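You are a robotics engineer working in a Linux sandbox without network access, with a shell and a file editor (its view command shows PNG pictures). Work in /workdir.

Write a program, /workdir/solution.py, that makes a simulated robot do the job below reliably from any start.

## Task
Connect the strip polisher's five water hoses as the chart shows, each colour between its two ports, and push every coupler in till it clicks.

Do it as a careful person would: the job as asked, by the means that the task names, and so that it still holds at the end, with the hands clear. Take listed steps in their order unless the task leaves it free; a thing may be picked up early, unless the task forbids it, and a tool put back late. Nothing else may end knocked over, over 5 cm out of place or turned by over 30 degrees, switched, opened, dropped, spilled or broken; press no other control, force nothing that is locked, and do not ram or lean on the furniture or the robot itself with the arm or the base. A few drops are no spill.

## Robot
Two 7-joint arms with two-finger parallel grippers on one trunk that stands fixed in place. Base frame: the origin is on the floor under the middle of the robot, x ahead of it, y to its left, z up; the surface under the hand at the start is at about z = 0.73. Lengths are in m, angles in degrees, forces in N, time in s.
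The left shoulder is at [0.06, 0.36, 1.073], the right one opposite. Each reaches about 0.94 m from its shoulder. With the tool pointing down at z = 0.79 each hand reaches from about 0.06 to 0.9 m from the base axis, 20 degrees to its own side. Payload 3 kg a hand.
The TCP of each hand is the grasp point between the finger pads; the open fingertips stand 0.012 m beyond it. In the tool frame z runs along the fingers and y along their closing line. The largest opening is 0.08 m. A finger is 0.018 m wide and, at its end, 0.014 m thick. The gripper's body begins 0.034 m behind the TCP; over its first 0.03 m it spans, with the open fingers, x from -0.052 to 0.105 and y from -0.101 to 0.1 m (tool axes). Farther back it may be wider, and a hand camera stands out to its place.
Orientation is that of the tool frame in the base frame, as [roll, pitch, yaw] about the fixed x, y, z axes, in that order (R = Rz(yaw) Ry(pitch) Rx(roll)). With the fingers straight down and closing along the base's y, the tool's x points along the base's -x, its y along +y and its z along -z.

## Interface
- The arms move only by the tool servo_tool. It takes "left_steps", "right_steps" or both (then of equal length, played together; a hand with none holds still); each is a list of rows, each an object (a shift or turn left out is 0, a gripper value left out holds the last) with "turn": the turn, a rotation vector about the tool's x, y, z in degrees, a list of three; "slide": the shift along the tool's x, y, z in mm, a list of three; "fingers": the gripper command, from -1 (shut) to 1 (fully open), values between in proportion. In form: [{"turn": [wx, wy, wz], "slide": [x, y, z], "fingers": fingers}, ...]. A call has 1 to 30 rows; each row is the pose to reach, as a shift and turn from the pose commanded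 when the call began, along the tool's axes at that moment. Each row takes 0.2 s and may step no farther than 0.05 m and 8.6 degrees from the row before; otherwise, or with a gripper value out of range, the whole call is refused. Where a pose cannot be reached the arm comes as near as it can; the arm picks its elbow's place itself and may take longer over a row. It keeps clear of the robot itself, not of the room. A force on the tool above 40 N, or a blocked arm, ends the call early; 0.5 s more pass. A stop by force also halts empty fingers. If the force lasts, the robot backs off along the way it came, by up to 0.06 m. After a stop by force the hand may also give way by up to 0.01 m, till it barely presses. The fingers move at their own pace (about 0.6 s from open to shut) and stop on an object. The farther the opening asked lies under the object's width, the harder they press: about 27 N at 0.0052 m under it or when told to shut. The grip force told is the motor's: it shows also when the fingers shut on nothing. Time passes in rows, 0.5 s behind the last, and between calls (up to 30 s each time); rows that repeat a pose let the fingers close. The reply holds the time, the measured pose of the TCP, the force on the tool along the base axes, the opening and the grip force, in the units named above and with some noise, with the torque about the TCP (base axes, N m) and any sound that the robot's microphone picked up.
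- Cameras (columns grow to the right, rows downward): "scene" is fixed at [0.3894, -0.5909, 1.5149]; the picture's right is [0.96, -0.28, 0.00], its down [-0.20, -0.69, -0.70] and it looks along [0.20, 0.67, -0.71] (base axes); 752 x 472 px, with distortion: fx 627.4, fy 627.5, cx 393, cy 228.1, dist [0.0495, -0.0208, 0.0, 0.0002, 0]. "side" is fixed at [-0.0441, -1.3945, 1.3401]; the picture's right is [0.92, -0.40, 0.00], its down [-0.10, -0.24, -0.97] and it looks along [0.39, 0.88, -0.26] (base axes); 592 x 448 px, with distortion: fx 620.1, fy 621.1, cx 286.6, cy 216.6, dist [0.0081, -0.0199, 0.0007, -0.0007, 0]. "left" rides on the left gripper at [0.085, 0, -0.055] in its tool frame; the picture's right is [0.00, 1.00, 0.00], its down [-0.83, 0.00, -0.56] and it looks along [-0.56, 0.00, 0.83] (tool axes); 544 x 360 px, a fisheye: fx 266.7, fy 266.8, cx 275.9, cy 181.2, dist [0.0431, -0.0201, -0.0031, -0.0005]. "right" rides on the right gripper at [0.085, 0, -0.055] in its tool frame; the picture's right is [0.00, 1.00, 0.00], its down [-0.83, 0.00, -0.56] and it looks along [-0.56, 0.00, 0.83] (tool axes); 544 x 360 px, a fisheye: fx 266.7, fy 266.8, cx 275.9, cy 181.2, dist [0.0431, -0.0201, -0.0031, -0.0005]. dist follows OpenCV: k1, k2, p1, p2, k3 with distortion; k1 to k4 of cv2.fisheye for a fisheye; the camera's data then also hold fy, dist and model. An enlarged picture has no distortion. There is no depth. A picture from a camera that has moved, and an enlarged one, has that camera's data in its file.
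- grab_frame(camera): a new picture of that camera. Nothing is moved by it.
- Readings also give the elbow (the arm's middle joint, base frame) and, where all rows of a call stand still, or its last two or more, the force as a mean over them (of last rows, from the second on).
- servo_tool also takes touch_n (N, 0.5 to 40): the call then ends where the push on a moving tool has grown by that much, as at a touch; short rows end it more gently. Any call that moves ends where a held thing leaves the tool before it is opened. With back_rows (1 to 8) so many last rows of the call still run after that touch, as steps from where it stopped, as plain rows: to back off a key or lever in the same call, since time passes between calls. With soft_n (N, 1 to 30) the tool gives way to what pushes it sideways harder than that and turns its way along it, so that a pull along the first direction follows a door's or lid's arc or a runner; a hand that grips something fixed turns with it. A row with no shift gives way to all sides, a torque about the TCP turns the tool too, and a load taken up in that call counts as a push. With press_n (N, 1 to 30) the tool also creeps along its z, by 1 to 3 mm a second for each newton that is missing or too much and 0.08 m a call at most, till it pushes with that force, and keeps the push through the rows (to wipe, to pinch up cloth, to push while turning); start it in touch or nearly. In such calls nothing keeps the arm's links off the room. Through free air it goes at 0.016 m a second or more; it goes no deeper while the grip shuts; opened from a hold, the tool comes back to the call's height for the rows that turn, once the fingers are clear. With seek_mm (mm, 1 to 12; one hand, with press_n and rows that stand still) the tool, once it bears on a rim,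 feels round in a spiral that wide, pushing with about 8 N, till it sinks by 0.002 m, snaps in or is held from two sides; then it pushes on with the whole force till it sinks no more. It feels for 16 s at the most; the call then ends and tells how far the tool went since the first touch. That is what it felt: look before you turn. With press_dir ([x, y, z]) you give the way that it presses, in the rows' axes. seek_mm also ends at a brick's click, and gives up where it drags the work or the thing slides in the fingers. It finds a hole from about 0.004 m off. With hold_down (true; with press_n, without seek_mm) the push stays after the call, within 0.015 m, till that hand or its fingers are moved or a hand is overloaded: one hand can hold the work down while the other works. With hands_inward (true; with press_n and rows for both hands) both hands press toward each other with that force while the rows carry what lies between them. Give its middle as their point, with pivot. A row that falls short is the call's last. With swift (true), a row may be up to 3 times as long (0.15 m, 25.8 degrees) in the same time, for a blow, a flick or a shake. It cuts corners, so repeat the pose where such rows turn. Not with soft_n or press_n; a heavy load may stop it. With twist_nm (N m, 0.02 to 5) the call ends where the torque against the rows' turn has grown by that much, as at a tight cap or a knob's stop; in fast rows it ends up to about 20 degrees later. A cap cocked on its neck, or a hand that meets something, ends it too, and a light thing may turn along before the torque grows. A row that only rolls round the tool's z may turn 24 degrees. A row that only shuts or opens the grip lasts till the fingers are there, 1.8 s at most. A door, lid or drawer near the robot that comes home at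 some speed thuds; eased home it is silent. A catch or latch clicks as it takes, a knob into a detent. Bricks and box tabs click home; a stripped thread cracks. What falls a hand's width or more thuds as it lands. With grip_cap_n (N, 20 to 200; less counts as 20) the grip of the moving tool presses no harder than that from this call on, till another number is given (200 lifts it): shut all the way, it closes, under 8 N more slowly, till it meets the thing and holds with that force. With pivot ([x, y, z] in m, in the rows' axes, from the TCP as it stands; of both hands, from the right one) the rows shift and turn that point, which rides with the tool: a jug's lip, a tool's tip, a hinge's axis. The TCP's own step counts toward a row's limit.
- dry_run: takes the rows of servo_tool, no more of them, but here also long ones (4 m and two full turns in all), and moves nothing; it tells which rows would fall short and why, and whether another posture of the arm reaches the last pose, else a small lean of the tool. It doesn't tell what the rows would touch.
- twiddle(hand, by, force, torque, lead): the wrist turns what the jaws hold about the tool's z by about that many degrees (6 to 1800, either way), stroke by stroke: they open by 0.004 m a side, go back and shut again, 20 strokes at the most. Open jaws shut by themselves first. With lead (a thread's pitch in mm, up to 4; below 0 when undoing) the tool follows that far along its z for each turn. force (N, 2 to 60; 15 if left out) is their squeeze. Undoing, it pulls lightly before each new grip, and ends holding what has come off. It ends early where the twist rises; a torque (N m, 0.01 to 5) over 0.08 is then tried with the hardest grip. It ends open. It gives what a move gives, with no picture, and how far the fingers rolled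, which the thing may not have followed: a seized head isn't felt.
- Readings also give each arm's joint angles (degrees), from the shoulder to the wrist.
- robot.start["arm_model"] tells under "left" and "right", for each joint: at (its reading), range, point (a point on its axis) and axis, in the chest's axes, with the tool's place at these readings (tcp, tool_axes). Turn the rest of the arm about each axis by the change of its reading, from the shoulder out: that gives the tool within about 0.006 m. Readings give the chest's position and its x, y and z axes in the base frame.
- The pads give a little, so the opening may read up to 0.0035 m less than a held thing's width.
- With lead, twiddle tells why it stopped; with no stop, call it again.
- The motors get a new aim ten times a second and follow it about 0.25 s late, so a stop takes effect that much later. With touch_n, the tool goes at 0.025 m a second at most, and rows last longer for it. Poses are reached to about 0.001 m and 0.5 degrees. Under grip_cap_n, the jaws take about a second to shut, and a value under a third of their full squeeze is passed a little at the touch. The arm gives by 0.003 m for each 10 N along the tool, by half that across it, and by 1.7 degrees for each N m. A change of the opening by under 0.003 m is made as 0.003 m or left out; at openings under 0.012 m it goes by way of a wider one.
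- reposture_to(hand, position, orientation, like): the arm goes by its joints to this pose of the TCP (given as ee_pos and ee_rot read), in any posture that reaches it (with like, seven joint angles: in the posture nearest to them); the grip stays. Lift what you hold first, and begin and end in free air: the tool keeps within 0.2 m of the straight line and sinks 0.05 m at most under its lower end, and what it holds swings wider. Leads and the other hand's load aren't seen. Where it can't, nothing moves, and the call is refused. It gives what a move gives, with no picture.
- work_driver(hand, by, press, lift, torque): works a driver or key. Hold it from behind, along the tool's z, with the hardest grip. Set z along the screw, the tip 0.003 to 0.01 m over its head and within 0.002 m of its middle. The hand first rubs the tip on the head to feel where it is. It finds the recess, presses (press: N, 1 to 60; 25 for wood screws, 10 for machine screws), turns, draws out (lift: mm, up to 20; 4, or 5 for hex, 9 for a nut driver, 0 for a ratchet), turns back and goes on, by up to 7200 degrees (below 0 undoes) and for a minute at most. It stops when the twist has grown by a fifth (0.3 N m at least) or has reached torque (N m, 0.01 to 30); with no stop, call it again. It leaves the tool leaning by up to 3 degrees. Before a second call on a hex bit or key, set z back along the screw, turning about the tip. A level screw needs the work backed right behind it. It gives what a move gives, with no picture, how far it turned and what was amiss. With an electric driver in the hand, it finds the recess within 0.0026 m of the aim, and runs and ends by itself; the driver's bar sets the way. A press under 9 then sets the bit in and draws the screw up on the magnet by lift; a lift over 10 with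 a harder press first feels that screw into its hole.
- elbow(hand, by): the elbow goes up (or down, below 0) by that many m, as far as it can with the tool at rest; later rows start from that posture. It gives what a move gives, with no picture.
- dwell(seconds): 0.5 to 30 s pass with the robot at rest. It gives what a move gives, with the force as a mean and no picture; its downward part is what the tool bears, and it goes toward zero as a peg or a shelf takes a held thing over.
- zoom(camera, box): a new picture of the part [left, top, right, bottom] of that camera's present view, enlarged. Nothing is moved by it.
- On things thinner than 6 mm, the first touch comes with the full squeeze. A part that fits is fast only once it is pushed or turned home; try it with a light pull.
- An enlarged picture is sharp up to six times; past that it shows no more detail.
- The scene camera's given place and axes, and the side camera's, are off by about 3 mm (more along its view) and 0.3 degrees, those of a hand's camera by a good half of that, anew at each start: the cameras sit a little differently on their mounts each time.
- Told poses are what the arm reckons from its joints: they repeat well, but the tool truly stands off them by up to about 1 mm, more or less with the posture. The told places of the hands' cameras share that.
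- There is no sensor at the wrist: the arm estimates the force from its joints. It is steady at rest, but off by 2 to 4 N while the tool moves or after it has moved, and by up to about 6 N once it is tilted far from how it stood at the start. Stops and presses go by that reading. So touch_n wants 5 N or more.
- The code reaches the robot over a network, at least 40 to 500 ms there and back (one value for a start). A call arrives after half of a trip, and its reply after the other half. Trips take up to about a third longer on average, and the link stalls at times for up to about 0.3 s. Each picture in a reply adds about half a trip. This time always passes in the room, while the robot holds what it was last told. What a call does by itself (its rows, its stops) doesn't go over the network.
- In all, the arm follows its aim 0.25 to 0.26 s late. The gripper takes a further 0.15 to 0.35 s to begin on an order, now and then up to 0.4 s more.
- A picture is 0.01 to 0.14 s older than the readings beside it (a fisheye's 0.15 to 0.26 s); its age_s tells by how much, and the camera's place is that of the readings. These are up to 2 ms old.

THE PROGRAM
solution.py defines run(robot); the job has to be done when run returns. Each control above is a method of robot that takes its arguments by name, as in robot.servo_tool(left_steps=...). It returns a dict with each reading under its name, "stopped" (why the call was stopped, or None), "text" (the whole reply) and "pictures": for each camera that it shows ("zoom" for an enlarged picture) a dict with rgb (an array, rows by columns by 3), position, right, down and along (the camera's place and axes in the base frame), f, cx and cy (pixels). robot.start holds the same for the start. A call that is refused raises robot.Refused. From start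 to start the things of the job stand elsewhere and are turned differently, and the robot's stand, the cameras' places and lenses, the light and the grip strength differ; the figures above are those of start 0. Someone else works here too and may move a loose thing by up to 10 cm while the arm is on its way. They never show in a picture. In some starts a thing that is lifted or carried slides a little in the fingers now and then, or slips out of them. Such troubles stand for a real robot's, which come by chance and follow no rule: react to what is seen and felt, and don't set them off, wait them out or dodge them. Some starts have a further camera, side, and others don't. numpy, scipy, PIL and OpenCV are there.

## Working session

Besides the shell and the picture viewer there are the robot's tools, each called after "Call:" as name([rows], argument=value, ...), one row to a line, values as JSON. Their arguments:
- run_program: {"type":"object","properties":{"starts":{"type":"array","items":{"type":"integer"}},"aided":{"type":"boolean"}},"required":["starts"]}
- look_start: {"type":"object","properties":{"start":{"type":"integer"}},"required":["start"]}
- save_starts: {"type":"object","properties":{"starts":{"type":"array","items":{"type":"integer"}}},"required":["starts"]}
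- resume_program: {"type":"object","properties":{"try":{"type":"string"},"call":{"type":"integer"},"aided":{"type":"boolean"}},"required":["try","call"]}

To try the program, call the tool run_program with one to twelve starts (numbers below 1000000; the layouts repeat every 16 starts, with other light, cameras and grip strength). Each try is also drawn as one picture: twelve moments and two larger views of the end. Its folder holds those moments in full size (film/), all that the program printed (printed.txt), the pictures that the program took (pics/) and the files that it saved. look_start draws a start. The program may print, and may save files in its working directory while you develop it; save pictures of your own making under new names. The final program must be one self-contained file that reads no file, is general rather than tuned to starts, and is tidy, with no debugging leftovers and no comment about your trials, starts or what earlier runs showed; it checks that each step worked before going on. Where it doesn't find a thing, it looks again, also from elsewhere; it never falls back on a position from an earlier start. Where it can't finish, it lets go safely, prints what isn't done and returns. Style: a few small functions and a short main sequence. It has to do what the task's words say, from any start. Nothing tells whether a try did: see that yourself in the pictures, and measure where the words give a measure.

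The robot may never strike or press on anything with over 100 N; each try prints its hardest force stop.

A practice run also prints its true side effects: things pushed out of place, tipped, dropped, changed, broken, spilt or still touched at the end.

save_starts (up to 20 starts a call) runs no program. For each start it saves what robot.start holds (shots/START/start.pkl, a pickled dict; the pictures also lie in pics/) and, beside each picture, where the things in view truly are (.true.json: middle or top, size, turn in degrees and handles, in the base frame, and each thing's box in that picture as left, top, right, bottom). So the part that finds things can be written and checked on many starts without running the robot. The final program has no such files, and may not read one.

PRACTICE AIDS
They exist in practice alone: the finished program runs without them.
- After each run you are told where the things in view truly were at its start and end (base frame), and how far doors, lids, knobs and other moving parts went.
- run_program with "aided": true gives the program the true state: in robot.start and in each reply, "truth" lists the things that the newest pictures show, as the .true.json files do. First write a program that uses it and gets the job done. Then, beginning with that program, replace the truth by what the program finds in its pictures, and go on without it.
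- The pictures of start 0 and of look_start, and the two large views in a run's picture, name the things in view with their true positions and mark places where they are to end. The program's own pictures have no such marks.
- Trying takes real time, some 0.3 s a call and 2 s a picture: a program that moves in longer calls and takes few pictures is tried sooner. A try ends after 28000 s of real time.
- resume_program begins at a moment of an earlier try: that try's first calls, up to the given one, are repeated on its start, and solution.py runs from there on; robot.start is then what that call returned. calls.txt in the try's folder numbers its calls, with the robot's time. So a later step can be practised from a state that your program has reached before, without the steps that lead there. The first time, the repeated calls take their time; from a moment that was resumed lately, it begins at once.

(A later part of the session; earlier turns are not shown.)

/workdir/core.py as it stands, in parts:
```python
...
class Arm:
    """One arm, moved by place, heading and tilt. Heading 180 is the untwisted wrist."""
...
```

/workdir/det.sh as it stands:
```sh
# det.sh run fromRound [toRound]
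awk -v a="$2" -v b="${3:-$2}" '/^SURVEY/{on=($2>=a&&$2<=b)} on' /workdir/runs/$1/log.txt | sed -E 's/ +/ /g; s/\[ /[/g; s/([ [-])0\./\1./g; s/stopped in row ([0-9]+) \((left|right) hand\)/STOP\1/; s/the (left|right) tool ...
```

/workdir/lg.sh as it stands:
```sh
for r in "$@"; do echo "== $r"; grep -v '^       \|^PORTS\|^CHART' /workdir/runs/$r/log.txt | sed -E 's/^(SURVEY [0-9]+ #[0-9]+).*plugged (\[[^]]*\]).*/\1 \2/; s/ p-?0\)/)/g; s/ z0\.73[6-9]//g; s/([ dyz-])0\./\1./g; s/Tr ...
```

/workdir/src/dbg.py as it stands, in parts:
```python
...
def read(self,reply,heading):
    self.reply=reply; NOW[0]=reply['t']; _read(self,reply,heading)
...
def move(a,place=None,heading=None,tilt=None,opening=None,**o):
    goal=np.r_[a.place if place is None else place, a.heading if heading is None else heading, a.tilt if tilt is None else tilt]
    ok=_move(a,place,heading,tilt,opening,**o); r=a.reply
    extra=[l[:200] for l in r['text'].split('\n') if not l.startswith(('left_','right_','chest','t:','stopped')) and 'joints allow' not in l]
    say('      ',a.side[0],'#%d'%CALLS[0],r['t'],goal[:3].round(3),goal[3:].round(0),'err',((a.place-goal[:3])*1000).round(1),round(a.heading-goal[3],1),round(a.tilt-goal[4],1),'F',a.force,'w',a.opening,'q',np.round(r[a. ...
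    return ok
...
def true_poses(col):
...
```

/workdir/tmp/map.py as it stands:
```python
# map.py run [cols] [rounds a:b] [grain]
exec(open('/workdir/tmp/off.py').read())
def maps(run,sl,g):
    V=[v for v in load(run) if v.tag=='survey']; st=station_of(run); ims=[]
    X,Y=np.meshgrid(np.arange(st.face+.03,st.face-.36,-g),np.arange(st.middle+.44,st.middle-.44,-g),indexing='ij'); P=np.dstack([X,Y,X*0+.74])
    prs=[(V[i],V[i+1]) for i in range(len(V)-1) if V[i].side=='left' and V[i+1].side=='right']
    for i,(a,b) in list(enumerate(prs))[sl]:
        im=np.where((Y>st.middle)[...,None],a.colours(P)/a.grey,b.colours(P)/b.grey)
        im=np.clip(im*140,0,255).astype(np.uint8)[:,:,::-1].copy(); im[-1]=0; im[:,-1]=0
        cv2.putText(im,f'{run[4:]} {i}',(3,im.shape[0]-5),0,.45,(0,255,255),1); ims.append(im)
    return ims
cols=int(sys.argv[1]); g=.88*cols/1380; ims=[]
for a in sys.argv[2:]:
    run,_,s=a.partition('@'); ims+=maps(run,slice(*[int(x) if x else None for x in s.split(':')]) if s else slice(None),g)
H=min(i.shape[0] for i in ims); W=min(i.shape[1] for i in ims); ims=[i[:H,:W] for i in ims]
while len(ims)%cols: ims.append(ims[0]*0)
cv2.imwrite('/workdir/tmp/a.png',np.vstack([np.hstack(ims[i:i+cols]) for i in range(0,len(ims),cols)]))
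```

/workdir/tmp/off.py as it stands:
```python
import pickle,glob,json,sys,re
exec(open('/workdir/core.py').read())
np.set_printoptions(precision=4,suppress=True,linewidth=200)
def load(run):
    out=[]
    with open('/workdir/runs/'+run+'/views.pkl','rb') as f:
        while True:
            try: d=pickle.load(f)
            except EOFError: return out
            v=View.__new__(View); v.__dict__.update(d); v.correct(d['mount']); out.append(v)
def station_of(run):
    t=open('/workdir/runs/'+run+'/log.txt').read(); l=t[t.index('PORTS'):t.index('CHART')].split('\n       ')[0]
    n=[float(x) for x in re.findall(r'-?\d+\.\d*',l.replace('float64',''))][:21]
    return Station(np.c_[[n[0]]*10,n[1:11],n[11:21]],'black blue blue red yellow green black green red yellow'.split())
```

View /workdir/tmp/a.png

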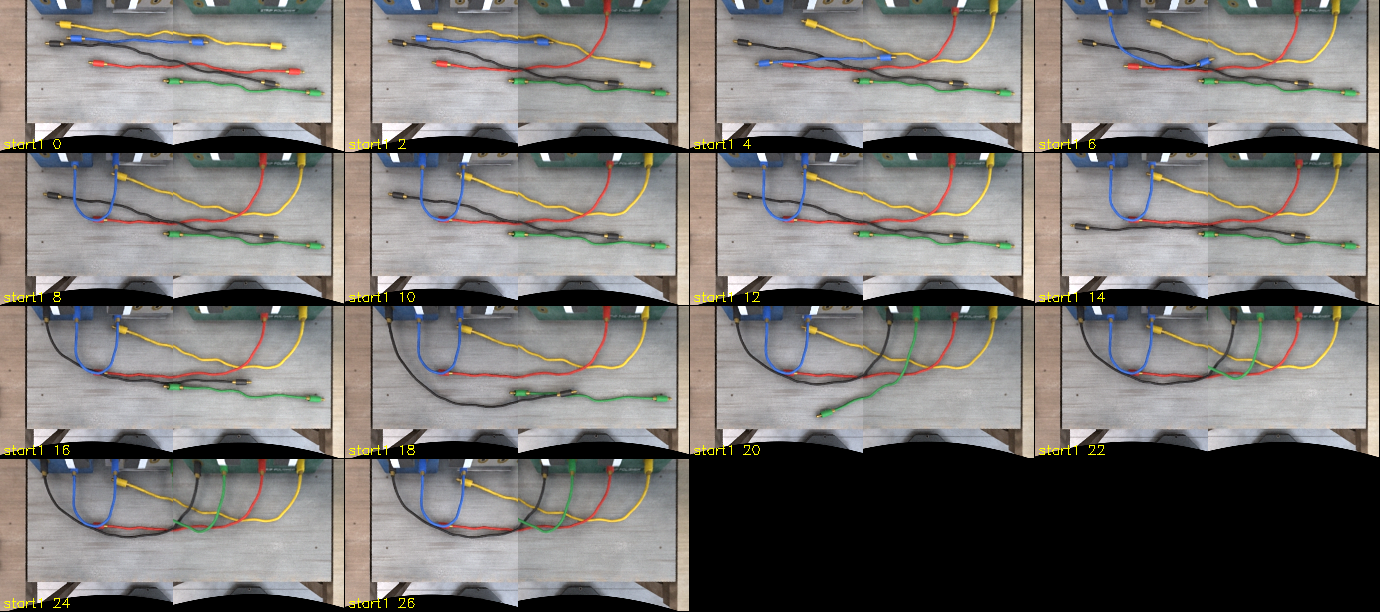

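```bash
cd /workdir; cat > cl.sh <<'EOF'
sh /workdir/lg.sh "$@" | sed -E 's/^([0-9]+) #[0-9]+/\1/; s/^([0-9]+) \[[0-9]*[],]*/\1/; s/ \| /|/g; s/\|I [lr] / /; s/PUSH ok/OK/; s/SIDES/S/g; s/FETCH/F/g; s/ cov([0-9]|1[0-9])[a-z]+//g; s/OK -(18|19|20|21) n1/OK/; s/yellow/yel/; s/black/blk/; s/green/grn/'
EOF
sh cl.sh 012_start4 012_start5; python tmp/map.py 4 012_start4@0:28:4 012_start5@0:28:3
```

```text
== 012_start4

0 red (d.243 y-.180 h260) r131|FORCE#33|S 9|OK -22 n1
1 yel (d.090 y-.142 h269) r-13|F (d.128 y-.186)
2 yel (d.127 y-.186 z.749 h266 p4) r21|S 5|OK -22 n1
3 blue (d.039 y.372 h85) r-61|F (d.124 y.380)
4 blue (d.126 y.380 h92) r22|F (d.156 y.384)
5 blue (d.159 y.384 h96) r50|S 6|OK -21 n2|FORCE#167
6 blue (d.147 y.165 h278) r49 cov29bla|F (d.164 y.201)
7 blue (d.167 y.199 z.741 h283 p2) r72|F (d.196 y.247)
8 blue (d.251 y.223 h238) r124|S 6|OK -23 n1
9 yel (d.080 y.289 h76) r-15 cov177blu|F (d.148 y.273)|POP 542.0|THUD 550.2|SEAT 1:(1.04/13.9) 2:(0.05/17.9) 8:(1.15/14.7) 9:(1.2/16.2)
10 blue (d.174 y.219 h282) r61 cov46yel|F (d.200 y.263)
11 yel (d.157 y.278 h92) r53|S 12|OK
12 blue (d.257 y.259 h244 p-1) r87|S 5|OK -23 n1
13 red (d.141 y.314 h80) r5 cov119blu|F (d.148 y.290)|ENDS False w .0361 dz 22.6 tilt -10
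14 red (d.142 y.314 h79) r6 cov114blu|F (d.192 y.294)|ENDS False w .0044 dz 22.3 tilt -10
15 red (d.146 y.304 h78) r17 cov106blu|S 15|OK
16 blk (d.207 y.344 h101) r48|S 8|OK
17 blk NONE at(d.294 y.188 h109) s0.09 
18 blk NONE at(d.293 y.159 h106) s0.10 
19 blk NONE at(d.294 y.184 h108) s0.10 
20 blk NONE at(d.294 y.192 h109) s0.10 
21 grn (d.139 y-.015 h274) s1.00 r39 cov87red|F (d.184 y-.031)|ENDS False w .0363 dz 24.4 tilt -10
22 grn (d.140 y-.015 h274) s1.06 r40 cov90red|F (d.184 y-.027)|ENDS False w .0363 dz 24.3 tilt -10
23 grn (d.140 y-.015 h273 p1) s1.06 r39 cov95red|S 16|PUSH False -27 3 0 n3|SNAG (d.165 y-.018 z.792)|POP 1142.4|FORCE#561|SEAT 0:(1.14/12.3) 1:(1.07/13.9) 2:(1.21/13.4) 3:(1.07/13.4) 4:(1.24/15.5) 8:(0.04/18.7) 9:(1.17/16.7)
24 red (d.179 y-.126 z.740 h306 p1) r85|S 6|PUSH False -25 1 0 n3|FORCE#600
25 red (d.189 y-.104 h308 p1) r106|S 7|PUSH False -26 0 -2 n3
26 red (d.143 y-.132 z.740 h310 p1) r61|S 6|PUSH False -25 0 -1 n3
27 red (d.163 y-.096 z.740 h317 p3) r79|S 6|PUSH False -27 1 -5 n3 |END 1496.2 [0, 1, 2, 3, 4, 9]
== 012_start5

0 red (d.141 y-.017 h272) r40|S 9|OK -20 n2
1 yel (d.102 y-.062 h271) r1|F (d.124 y-.094)
2 yel (d.124 y-.095 h271) r23|S 9|OK
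3 blue (d.025 y.429 h90) r-76|F (d.124 y.477)
4 blue (d.132 y.476 h96) r23|F (d.140 y.508)
5 blue (d.140 y.507 h95) r32|S 8|OK -20 n2
6 blue (d.154 y.262 z.740 h273 p-2) r54 cov31yel|F (d.228 y.334)
7 blue (d.221 y.329 h264) r79|S 14|OK -17 n2
8 yel (d.108 y.386 h78) r11|FORCE#236|S 8|OK -20 n2
9 red (d.150 y.413 h82) r7 cov45blu|F (d.164 y.385)
10 red (d.163 y.386 h81) r25|S 9|OK -21 n2
11 blk (d.243 y.452 h93) r93|FORCE#315|S 10|OK -21 n2
12 blk (d.184 y.088 z.735 h273) s1.10 r79|F (d.192 y.116)
13 blk (d.190 y.115 z.734 h272 p5) s1.06 r89 cov49gre|F (d.236 y.139)
14 blk (d.231 y.139 z.735 h274 p1) r90|S 11|OK -21 n3
15 grn (d.103 y.274 z.741 h15 p-6) s0.92 r44 cov164yel|F (d.120 y.366)|ENDS False w .0232 dz 169.4 tilt 10
16 grn (d.103 y.273 z.740 h15 p-5) s0.92 r45 cov153yel|F (d.124 y.361)|ENDS False w .0244 dz 170.1 tilt 10
17 grn (d.102 y.273 h15 p-1) s0.92 r44 cov155yel|S 6|SNAG (d.120 y.267 z.817)|SNAG (d.125 y.331 z.792)|POP 1019.0|SEAT 0:(1.11/12.6) 1:(0.99/13.1) 2:(1.2/13.1) 3:(1.15/14.0) 4:(0.19/29.5) 6:(1.21/13.4) 8:(1.14/13.4) 9:(1.11/16.4)
18 yel (d.025 y.309 z.740 h11 p-1) r-19|F (d.080 y.265)|ENDS False w .0232 dz 170.3 tilt 10
19 yel (d.025 y.309 h11 p-1) r-19|F (d.084 y.261)|ENDS False w .024 dz 170.7 tilt 10
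20 yel (d.025 y.309 z.740 h11 p-1) r-19|F (d.088 y.257)|ENDS False w .024 dz 170.7 tilt 10
21 yel (d.025 y.309 h11) r-19|F (d.092 y.257)|ENDS False w .024 dz 170.5 tilt 10
22 yel (d.025 y.309 h11) r-19|F (d.096 y.253)|ENDS False w .024 dz 170.8 tilt 10
23 yel (d.025 y.308 z.740 h11 p-2) r-19|F (d.096 y.252)|ENDS False w .024 dz 170.2 tilt 10
24 grn (d.117 y.326 h17) r48 cov38red|F (d.124 y.374)|ENDS False w .024 dz 171.8 tilt 10
25 yel (d.025 y.309 z.740 h11 p-1) r-19|F (d.096 y.253)|ENDS False w .024 dz 170.4 tilt 10
26 grn (d.117 y.326 h17) r48 cov36red|F (d.184 y.350)|ENDS False w .024 dz 171.9 tilt 10
27 yel (d.025 y.309 z.740 h11 p-1) r-19|F (d.096 y.253)|ENDS False w .024 dz 169.9 tilt 10 |END 1305.1 [0, 1, 2, 3, 6, 8, 9]
```

View /workdir/tmp/a.png

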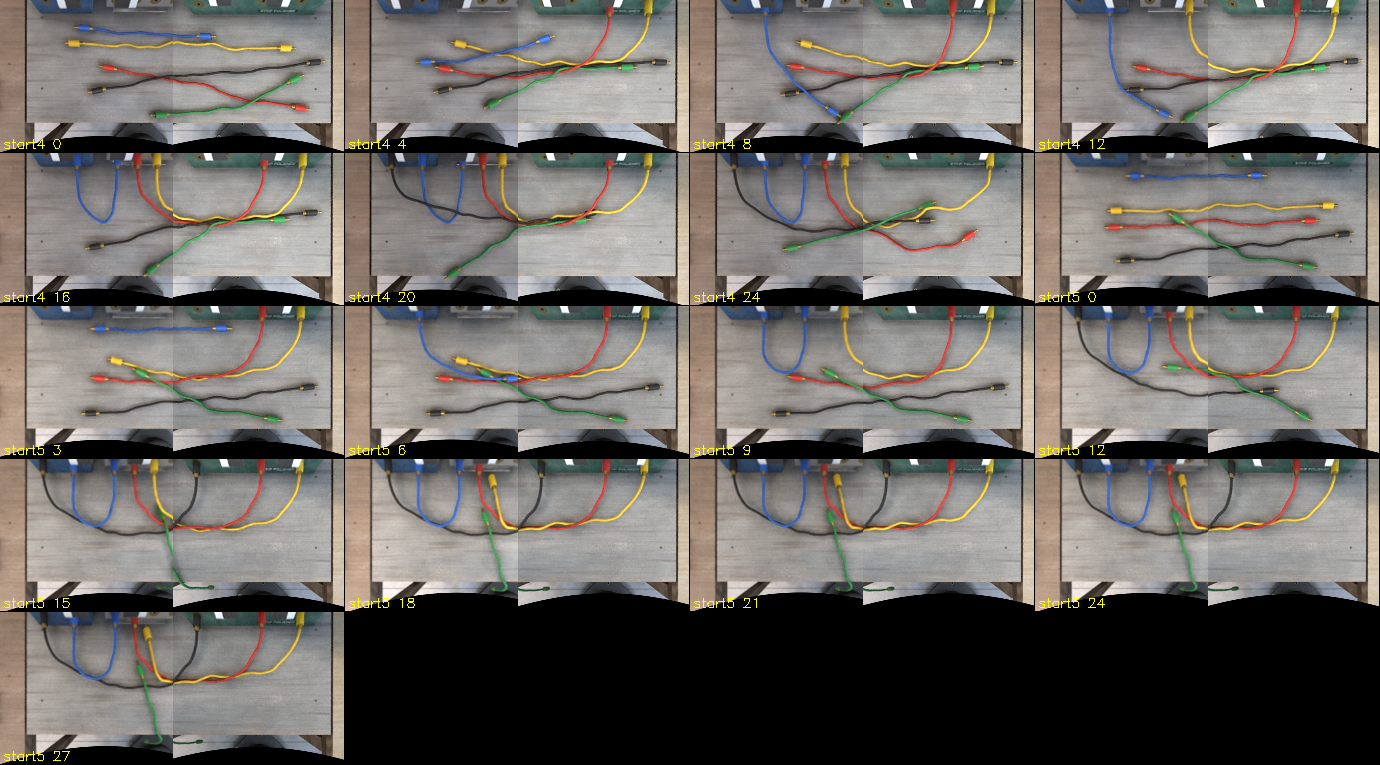

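```bash
cd /workdir; sh det.sh 012_start4 25 25 330 | sed -n '5,24p'; echo; sh det.sh 012_start4 0 0 330 | sed -n '8,24p'
```

```text
 r #615 1263.2 [.484 -.098 .91 ] [308. 36.] err [-.2 .5 .5] -.1 .1 F [-4. 1.6 -.8] w .0232 q [29 10 12 133 -51 53 -49] stops so far: 4, the hardest at 44 N
 r #616 1265.0 [.484 -.098 .797] [308. 36.] err [.3 .5 -.2] -.0 -.2 F [-3.5 .6 -.3] w .0232 q [33 26 7 130 -62 45 -36] stops so far: 4, the hardest at 44 N
 r #617 1266.5 [.484 -.099 .769] [308. 36.] err [.4 -.7 -.1] -.0 .3 F [-2.2 .8 -1.7] w .0232 q [34 30 6 128 -65 44 -32] stops so far: 4, the hardest at 44 N
 r #618 1268.9 [.485 -.099 .744] [308. 36.] err [. -.1 1.6] .0 -.2 F [-3.9 .8 -.7] w .0232 q [34 34 5 126 -67 43 -30] touch_n STOP1: the force on the tool changed by as much as was asked; the stops so far: 4, the hardest at 44 N
 r #619 1269.9 [.485 -.099 .746] [308. 36.] err [.4 -. .3] .0 .0 F [-3.2 1.3 -1. ] w .0232 q [34 34 5 127 -67 43 -30] stops so far: 4, the hardest at 44 N
 r #620 1271.9 [.485 -.099 .746] [308. 36.] err [. -.1 -.2] .0 .0 F [-3.3 1.2 -1.1] w .0161 q [34 34 5 127 -67 43 -30] stops so far: 4, the hardest at 44 N
 SIDES 7
 r #621 1275.1 [.492 -.097 .805] [308. 36.] err [-1.3 .2 -.9] .0 .0 F [-3.3 .2 -2.9] w .0161 q [32 25 7 129 -61 46 -37] touch_n stops so far: 4, the hardest at 44 N
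 r #622 1278.5 [.553 -.08 .82 ] [308. 35.] err [.6 -.3 1. ] -.0 .3 F [-3.8 .1 -2.2] w .0161 q [30 29 7 119 -58 48 -45] touch_n stops so far: 4, the hardest at 44 N
 r #623 1281.3 [.603 -.08 .82 ] [360. 35.] err [.4 .7 -1.2] -.3 -.2 F [-2.2 .2 -.4] w .0161 q [23 31 1 118 -99 14 -61] touch_n stops so far: 4, the hardest at 44 N
 r #624 1283.7 [.628 -.08 .788] [360. 35.] err [-.7 -.3 -.2] .1 -.1 F [-1.6 -1. -.6] w .0161 q [23 38 0 112 -100 13 -61] touch_n stops so far: 4, the hardest at 44 N
 r #625 1285.7 [.66 -.08 .788] [360. 35.] err [-14.9 .3 -.5] -.0 .1 F [-1.9 -.8 -2.1] w .0161 q [22 40 0 109 -97 12 -64] touch_n STOP1: the force on the tool changed by as much as was asked; the stops so far: 4, the hardest at 44 N
 r #626 1291.0 [.645 -.08 .788] [360. 35.] err [6.2 -.1 -2.6] .3 -.7 F [-3.1 -.1 -1.7] w .0161 q [21 41 0 108 -94 12 -68] press_n seek_mm STOP1: it sank and bears again, or is held from two sides; the com went: [.006, .0002, -.0027] stops so far: 4, the hardest at 44 N
 r #627 1293.7 [.651 -.08 .785] [360. 34.] err [1. .1 .6] .4 -.7 F [-27.6 -1.5 -1. ] w .0161 q [21 41 1 108 -92 12 -71] press_n soft_n stops so far: 4, the hardest at 44 N
 r #628 1310.8 [.652 -.08 .786] [361. 34.] err [. -.2 .7] -.7 2.9 F [-2.7 1.7 -1.9] w .0161 q [22 41 0 107 -103 12 -59] press_n seek_mm went: [-.0001, .0001, .0008] stops so far: 4, the hardest at 44 N
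 PUSH False -26 0 -2 n3
 r #629 1312.6 [.603 -.08 .787] [360. 37.] err [.6 -.8 .5] -.1 -.2 F [. -.1 .5] w .0161 q [24 36 0 115 -108 15 -52] stops so far: 4, the hardest at 44 N
 r #630 1315.8 [.553 -.08 .82 ] [308. 36.] err [-.8 . -.2] .3 -.0 F [-2.8 .9 -2. ] w .0161 q [30 30 7 119 -59 49 -44] touch_n stops so far: 4, the hardest at 44 N
 r #631 1319.2 [.53 -.128 .783] [308. 36.] err [-.1 .4 -.2] -.1 .1 F [-3.3 .7 -.9] w .0161 q [29 30 4 126 -66 43 -38] touch_n stops so far: 4, the hardest at 44 N
 r #632 1322.0 [.53 -.128 .744] [308. 36.] err [.7 . 1.6] .0 .0 F [-3.3 1.1 -.2] w .0161 q [30 35 3 123 -69 41 -34] touch_n STOP1: the force on the tool changed by as much as was asked; the stops so far: 4, the hardest at 44 N

 FORCE#33
 r #33 70.9 [.436 -.173 .742] [261. 35.] err [.6 .3 3.9] -.0 .1 F [-4.8 1.7 .7] w .0246 q [20 32 13 130 -42 53 -12] touch_n STOP1: the force on the tool passed its limit at 40 N (the reading stops so far: 1, the hardest at 40 N
 r #34 71.9 [.436 -.173 .746] [261. 35.] err [-.2 -.4 .3] .1 .0 F [-3.9 1.2 -.3] w .0244 q [20 32 13 130 -42 53 -12] stops so far: 1, the hardest at 40 N
 r #35 73.5 [.436 -.173 .746] [261. 35.] err [-.1 . -.1] .0 .0 F [-3.9 1.2 -.3] w .0152 q [20 32 13 130 -42 53 -12] stops so far: 1, the hardest at 40 N
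 SIDES 9
 r #36 76.7 [.448 -.164 .805] [261. 35.] err [1.1 -.2 -.2] -.0 -.1 F [-4.2 -1.2 -2.4] w .0152 q [19 24 16 130 -36 59 -18] touch_n stops so far: 1, the hardest at 40 N
 r #37 82.9 [.553 -.08 .82 ] [280. 35.] err [-.2 . -.3] -.1 -.1 F [-3.7 -.6 -1.6] w .0152 q [24 36 16 108 -44 65 -33] touch_n stops so far: 1, the hardest at 40 N
 r #38 85.9 [.603 -.08 .82 ] [360. 35.] err [-.2 .1 .5] .1 .3 F [-.8 -.4 -1. ] w .0152 q [15 31 9 119 -100 17 -63] touch_n stops so far: 1, the hardest at 40 N
 r #39 88.3 [.628 -.08 .791] [360. 35.] err [-.1 -.3 -.8] -.1 .2 F [-1.3 -.7 .3] w .0152 q [15 38 8 112 -102 17 -62] touch_n stops so far: 1, the hardest at 40 N
 r #40 90.3 [.66 -.08 .791] [360. 35.] err [-14.4 .8 -1.7] .1 -.9 F [-1.8 .7 -2.5] w .0152 q [15 40 8 109 -97 16 -69] touch_n STOP1: the force on the tool changed by as much as was asked; the stops so far: 1, the hardest at 40 N
 r #41 94.0 [.645 -.08 .789] [360. 34.] err [10.8 .2 .1] -.6 -.4 F [1.5 -.5 -2.3] w .0152 q [14 41 8 108 -94 16 -71] press_n seek_mm STOP1: it sank and bears again, or is held from two sides; the com went: [.0086, .0004, .0002] heard: snap stops so far: 1, the hardest at 40 N
 PUSH True -22 n1
 r #42 95.0 [.655 -.079 .789] [359. 34.] err [1.4 . . ] .0 .1 F [6. .8 -1.8] w .0152 q [14 41 8 108 -94 16 -71] stops so far: 1, the hardest at 40 N
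 r #43 96.8 [.656 -.079 .789] [359. 34.] err [-2.1 -.2 . ] -.1 -.1 F [-1.2 -.8 -1. ] w .026 q [14 41 8 108 -94 16 -71] stops so far: 1, the hardest at 40 N
 r #44 98.2 [.64 -.079 .84 ] [359. 34.] err [-.1 -.2 -.4] .0 .0 F [-.2 -1.1 .2] w .026 q [13 32 10 114 -87 17 -77] stops so far: 1, the hardest at 40 N
 r #45 99.4 [.64 -.08 .91] [359. 34.] err [-.6 .5 .1] .0 -.1 F [.3 -2. -.7] w .026 q [10 24 14 119 -73 18 -91] stops so far: 1, the hardest at 40 N
 r #46 102.7 [.508 -.079 .93 ] [270. 34.] err [.6 .6 -.4] -.1 -.1 F [-2.5 -.1 -1.2] w .026 q [24 20 17 113 -32 75 -32] stops so far: 1, the hardest at 40 N
```

```bash
cd /workdir; for r in runs/01[012]_*; do grep -h -B4 -E '^  PUSH' $r/log.txt | grep -E 'seek|soft|PUSH' | sed -E 's/.*err \[([^]]*)\] ([-0-9.]+) ([-0-9.]+) F \[([^]]*)\] w ([0-9.]+) q \[[^]]*\]/e[\1] \2 \3 F[\4] \5/; s/ +/ /g' | cut -c1-230; done | grep -B3 'PUSH False' | head -50
```

```text
e[ 7.2 0.5 -4. ] 0.1 -5.2 F[-4.6 0.9 0.3] 0.0158 press_n seek_mm stopped in row 1 (left hand): it sank and bears again, or is held from two sides; the comm the left tool went since the first touch: [0.0071, 0.0003, -0.0047] stops 
e[ 2.5 0. -1.3] 0.1 -0.8 F[-29.7 0.7 2.4] 0.0156 press_n soft_n stops so far: 3, the hardest at 40 N
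e[-0.5 0.7 1.6] -1.6 1.0 F[-3. 0.4 2.3] 0.0151 press_n seek_mm stopped in row 1 (left hand): it sank and bears again, or is held from two sides; the comm the left tool went since the first touch: [-0.0007, 0.0008, 0.0013] stops so
 PUSH False at [-21.7 1.2 4. ] w 0.0151
--
e[1.5 0.7 1.7] -1.0 -0.7 F[-5.1 -0.1 0.6] 0.0155 press_n seek_mm stopped in row 1 (right hand): it sank and bears again, or is held from two sides; the com the right tool went since the first touch: [0.0013, 0.0007, 0.0019] stops 
e[ 0.5 -0.2 0.1] 0.1 -0.8 F[-30. -2.2 0. ] 0.0155 press_n soft_n stops so far: 1, the hardest at 40 N
e[ 0.7 -0.4 -0.6] 0.1 0.1 F[-3.9 0. -0.4] 0.0155 press_n seek_mm stopped in row 1 (right hand): it sank and bears again, or is held from two sides; the com the right tool went since the first touch: [0.0009, -0.0003, -0.0006] stop
 PUSH False [-23. 1. 0.] w 0.0155
--
e[4.3 0.9 2.1] -1.1 -1.6 F[ -8.8 2.9 -11.4] 0.0155 press_n seek_mm the right tool went since the first touch: [0.0022, 0.0009, 0.0019] stops so far: 1, the hardest at 40 N
e[ 0.1 -0.1 0.1] 0.3 -0.1 F[-30.5 -1.6 -0.2] 0.0155 press_n soft_n stops so far: 1, the hardest at 40 N
e[ 0.7 -0.4 -1.6] -0.0 1.7 F[-9.7 -0.6 -7. ] 0.0155 press_n seek_mm the right tool went since the first touch: [0.0006, -0.0002, -0.0017] stops so far: 1, the hardest at 40 N
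 PUSH False -24 1 0 n3
--
e[ 7.7 -0.9 0.6] 1.6 -1.5 F[-3.8 0.6 -0.9] 0.0149 press_n seek_mm stopped in row 1 (left hand): it sank and bears again, or is held from two sides; the comm left hand out of reach, approached as far as the arm can: row 1 (row 1: j
e[ 0. -0.1 0. ] 0.1 0.1 F[-3.5 0.2 -0.6] 0.0149 press_n soft_n left hand out of reach, approached as far as the arm can: row 1 (row 1: joint 6 at its end (1 is at the shoulder); short by 0.0 m and 3.0 degrees) stops so far: 1, the
e[-0.2 0. 0.1] 0.0 0.0 F[-4.2 0.9 -0.6] 0.0149 press_n seek_mm left hand out of reach, approached as far as the arm can: row 1 (row 1: joint 6 at its end (1 is at the shoulder); short by 0.0 m and 3.0 degrees) stops so far: 1, the
 PUSH False -23 -1 1 n3
--
e[5.9 0.5 0.5] -1.2 -1.8 F[ 0.1 2. -1.3] 0.0145 press_n seek_mm stopped in row 1 (left hand): it sank and bears again, or is held from two sides; the comm the left tool went since the first touch: [0.0052, 0.0007, 0.0006] stops so
e[ 0.8 -0.1 0.8] -0.0 -2.5 F[-27.6 2.4 1. ] 0.0145 press_n soft_n left hand out of reach, approached as far as the arm can: row 9 (row 9: joint 5, 6 at its end (1 is at the shoulder); short by 0.0 m and 0.0 degrees) stops so far: 
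e[-2.4 2.6 -1.5] 0.9 3.5 F[-4.3 2.2 -3. ] 0.0147 press_n seek_mm the left tool went since the first touch: [-0.0026, 0.0021, -0.0012] stops so far: 2, the hardest at 40 N
 PUSH False -27 3 0 n3
e[ 4.2 -0.3 0.7] 0.6 -1.4 F[-2.5 0.1 -0.7] 0.0154 press_n seek_mm stopped in row 1 (right hand): it sank and bears again, or is held from two sides; the com the right tool went since the first touch: [0.0036, -0.0004, 0.0007] stop
e[ 2.3 -0.3 0.6] 0.2 -0.7 F[-30.5 -2.8 1.3] 0.0152 press_n soft_n stops so far: 3, the hardest at 44 N
e[0.1 1.1 0.3] -1.0 -0.3 F[-1. -1.2 0.6] 0.0152 press_n seek_mm stopped in row 1 (right hand): it sank and bears again, or is held from two sides; the com the right tool went since the first touch: [0.0, 0.0007, 0.0003] stops so f
 PUSH False -25 1 0 n3
e[ 6.2 -0.1 -2.6] 0.3 -0.7 F[-3.1 -0.1 -1.7] 0.0161 press_n seek_mm stopped in row 1 (right hand): it sank and bears again, or is held from two sides; the com the right tool went since the first touch: [0.006, 0.0002, -0.0027] sto
e[1. 0.1 0.6] 0.4 -0.7 F[-27.6 -1.5 -1. ] 0.0161 press_n soft_n stops so far: 4, the hardest at 44 N
e[ 0. -0.2 0.7] -0.7 2.9 F[-2.7 1.7 -1.9] 0.0161 press_n seek_mm the right tool went since the first touch: [-0.0001, 0.0001, 0.0008] stops so far: 4, the hardest at 44 N
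 PUSH False -26 0 -2 n3
e[ 5.5 -0.3 0.4] 0.4 -0.8 F[-1.3 -0.2 -2.1] 0.0154 press_n seek_mm stopped in row 1 (right hand): it sank and bears again, or is held from two sides; the com the right tool went since the first touch: [0.0036, -0.0002, 0.0004] sto
e[2. 0. 0.5] 0.2 -0.7 F[-28.3 -1.7 -0.2] 0.0154 press_n soft_n stops so far: 4, the hardest at 44 N
e[-0.4 0. -0.2] -0.1 1.7 F[-0.3 -0.4 -0.7] 0.0154 press_n seek_mm stopped in row 1 (right hand): it sank and bears again, or is held from two sides; the com the right tool went since the first touch: [-0.0004, 0.0, -0.0002] stops 
 PUSH False -25 0 -1 n3
e[ 6.3 -0.1 -4.2] 0.2 -1.3 F[-3.4 -0.1 -0.7] 0.0159 press_n seek_mm stopped in row 1 (right hand): it sank and bears again, or is held from two sides; the com the right tool went since the first touch: [0.0063, -0.0004, -0.0037] s
e[0.1 0. 0.3] -0.0 -0.7 F[-29.6 -2.1 0.7] 0.0159 press_n soft_n stops so far: 4, the hardest at 44 N
e[ 0.2 0.4 -1.2] -0.7 0.5 F[-2.5 -0.3 0.4] 0.0154 press_n seek_mm stopped in row 1 (right hand): it sank and bears again, or is held from two sides; the com the right tool went since the first touch: [0.0002, 0.0004, -0.0014] stop
 PUSH False -27 1 -5 n3
```

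```bash
cd /workdir; cat > src/exp4.py <<'EOF'

def show(arm,tag):
    r=arm.reply; print(tag,((arm.place-[.678,-.08,.782])*1000).round(1),round(arm.heading,1),round(arm.tilt,1),arm.force,r['right_moment'],arm.opening,np.round(r['right_joint angles'])[4:],(r['stopped'] or '')[24:60],arm.heard)
def truth(arm):
    r=arm.robot.grab_frame(camera='right'); TRUTH[0]=r.get('truth')
    for p in true_poses('red'):
        if np.linalg.norm(p[:3]-arm.place)<.05: print('   true',((p[:3]-[.678,-.08,.782])*1000).round(1),p[3:].round(1))
def run(robot):
    arm=Arm(robot,'right'); show(arm,'start'); truth(arm)
    pd=lambda: arm.turn.inv().apply([1,0,0]).tolist()
    arm.move(press_dir=pd(),press_n=20,seek_mm=8); show(arm,'seek'); truth(arm)
    for ang in (3,6,9):
        for ax in ([0,1,0],[0,-1,0],[0,0,1],[0,0,-1]):
            if 'snap' in arm.heard: break
            t=arm.turn.inv().apply(ax)
            rows=[{'turn':(t*ang*s).tolist()} for s in (.33,.66,1,1,1,.5,0)]
            r=robot.servo_tool(right_steps=rows,press_n=25,press_dir=pd(),pivot=arm.turn.inv().apply([.026,0,-.007]).tolist())
            arm.read(r,arm.heading); show(arm,f'w{ang}{ax}')
    truth(arm)
EOF
cat core.py src/dbg.py src/exp4.py > solution.py; sed -n '625,627p' runs/012_start4/calls.txt | cut -c1-200
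```

```text
625 1285.7 s servo_tool
626 1291.0 s servo_tool
627 1293.7 s servo_tool
```

Call:
resume_program(try="012_start4", call=625, aided=true)

```text
start 4: the program ran to its end; ended at 1302 s after 9 calls; force stops 4, the hardest at 44 N; side effects: wl red hose b is still touched; picture: runs/013_start4/film.png
truly, at the start (base frame, m): blue hose middle [0.627, 0.218, 0.734]; blue coupler middle [0.639, 0.375, 0.738], turned -6.0 degrees; blue coupler middle [0.619, 0.06, 0.738], turned -3.0 degrees; yellow hose middle [0.595, 0.128, 0.734]; yellow coupler middle [0.599, 0.4, 0.738], turned -6.0 degrees; yellow coupler middle [0.588, -0.145, 0.738], turned -4.0 degrees; red hose middle [0.485, 0.065, 0.734]; red coupler middle [0.537, 0.312, 0.738], turned -6.0 degrees; red coupler middle [0.435, -0.182, 0.738], turned 0.0 degrees; black hose middle [0.519, 0.062, 0.737]; black coupler middle [0.478, 0.341, 0.738], turned -167.0 degrees; black coupler middle [0.552, -0.219, 0.738], turned 6.0 degrees; green hose middle [0.443, 0.0, 0.736]; green coupler middle [0.416, 0.18, 0.738], turned -175.0 degrees; green coupler middle [0.509, -0.168, 0.738], turned 27.0 degrees
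truly, at the end (base frame, m): blue hose middle [0.581, 0.337, 0.773]; blue coupler middle [0.666, 0.386, 0.782], turned -18.0 degrees; blue coupler middle [0.666, 0.296, 0.782], turned -93.0 degrees; yellow hose middle [0.57, 0.03, 0.758]; yellow coupler middle [0.666, 0.208, 0.782], turned -77.0 degrees; yellow coupler middle [0.666, -0.165, 0.781], turned -113.0 degrees; red hose middle [0.566, 0.088, 0.763]; red coupler middle [0.666, 0.251, 0.782], turned -47.0 degrees; red coupler middle [0.666, -0.08, 0.78], turned -105.0 degrees; black hose middle [0.542, 0.257, 0.747]; black coupler middle [0.666, 0.454, 0.782], turned -50.0 degrees; black coupler middle [0.539, -0.016, 0.74], turned -147.0 degrees; green hose middle [0.518, 0.151, 0.746]; green coupler middle [0.467, 0.327, 0.738], turned 12.0 degrees; green coupler middle [0.576, -0.021, 0.74], turned -157.0 degrees; slotted rail middle [0.433, 0.72, 0.742], turned -89.0 degrees
start [-33.2  -0.2   6.1] 0.1 35.0 [-1.9 -0.8 -2.1] [0.21, -0.05, -0.33] 0.0161 [-97.  12. -64.] hand): the force on the tool changed 
   true [-26.5   0.    0.7] [ 0. -7.]
seek [-27.3  -0.1   3.6] 0.3 34.2 [-2.8  0.  -0.9] [0.15, -0.06, -0.3] 0.0161 [-94.  12. -68.] hand): it sank and bears again, or i 
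   true [-20.5   0.   -2.2] [ 0. -5.]
w3[0, 1, 0] [-24.3   0.    4. ] 0.2 33.6 [-23.7  -5.5   5.5] [0.08, -0.04, -0.55] 0.0161 [-91.  12. -72.]  
w3[0, -1, 0] [-24.2   0.1   4.3] 0.2 34.0 [-26.4  -6.4   7.1] [-0.06, -0.13, -0.52] 0.0161 [-92.  12. -70.]  
w3[0, 0, 1] [-23.8  -0.1   4.4] 0.6 34.1 [-26.1  -6.9   7.6] [0.03, -0.02, -0.43] 0.0161 [-92.  12. -71.]  
w3[0, 0, -1] [-22.9   0.2   4.4] 0.2 33.9 [-22.7  -8.3   6. ] [0.23, -0.01, -0.59] 0.0161 [-91.  12. -71.]  
w6[0, 1, 0] [-20.4   0.    4.1] 0.2 33.6 [-21.6  -4.1   5.9] [0.16, 0.02, -0.58] 0.0161 [-89.  11. -73.]  heard: snap
   true [-14.5   0.   -2.2] [ 0. -5.]
```

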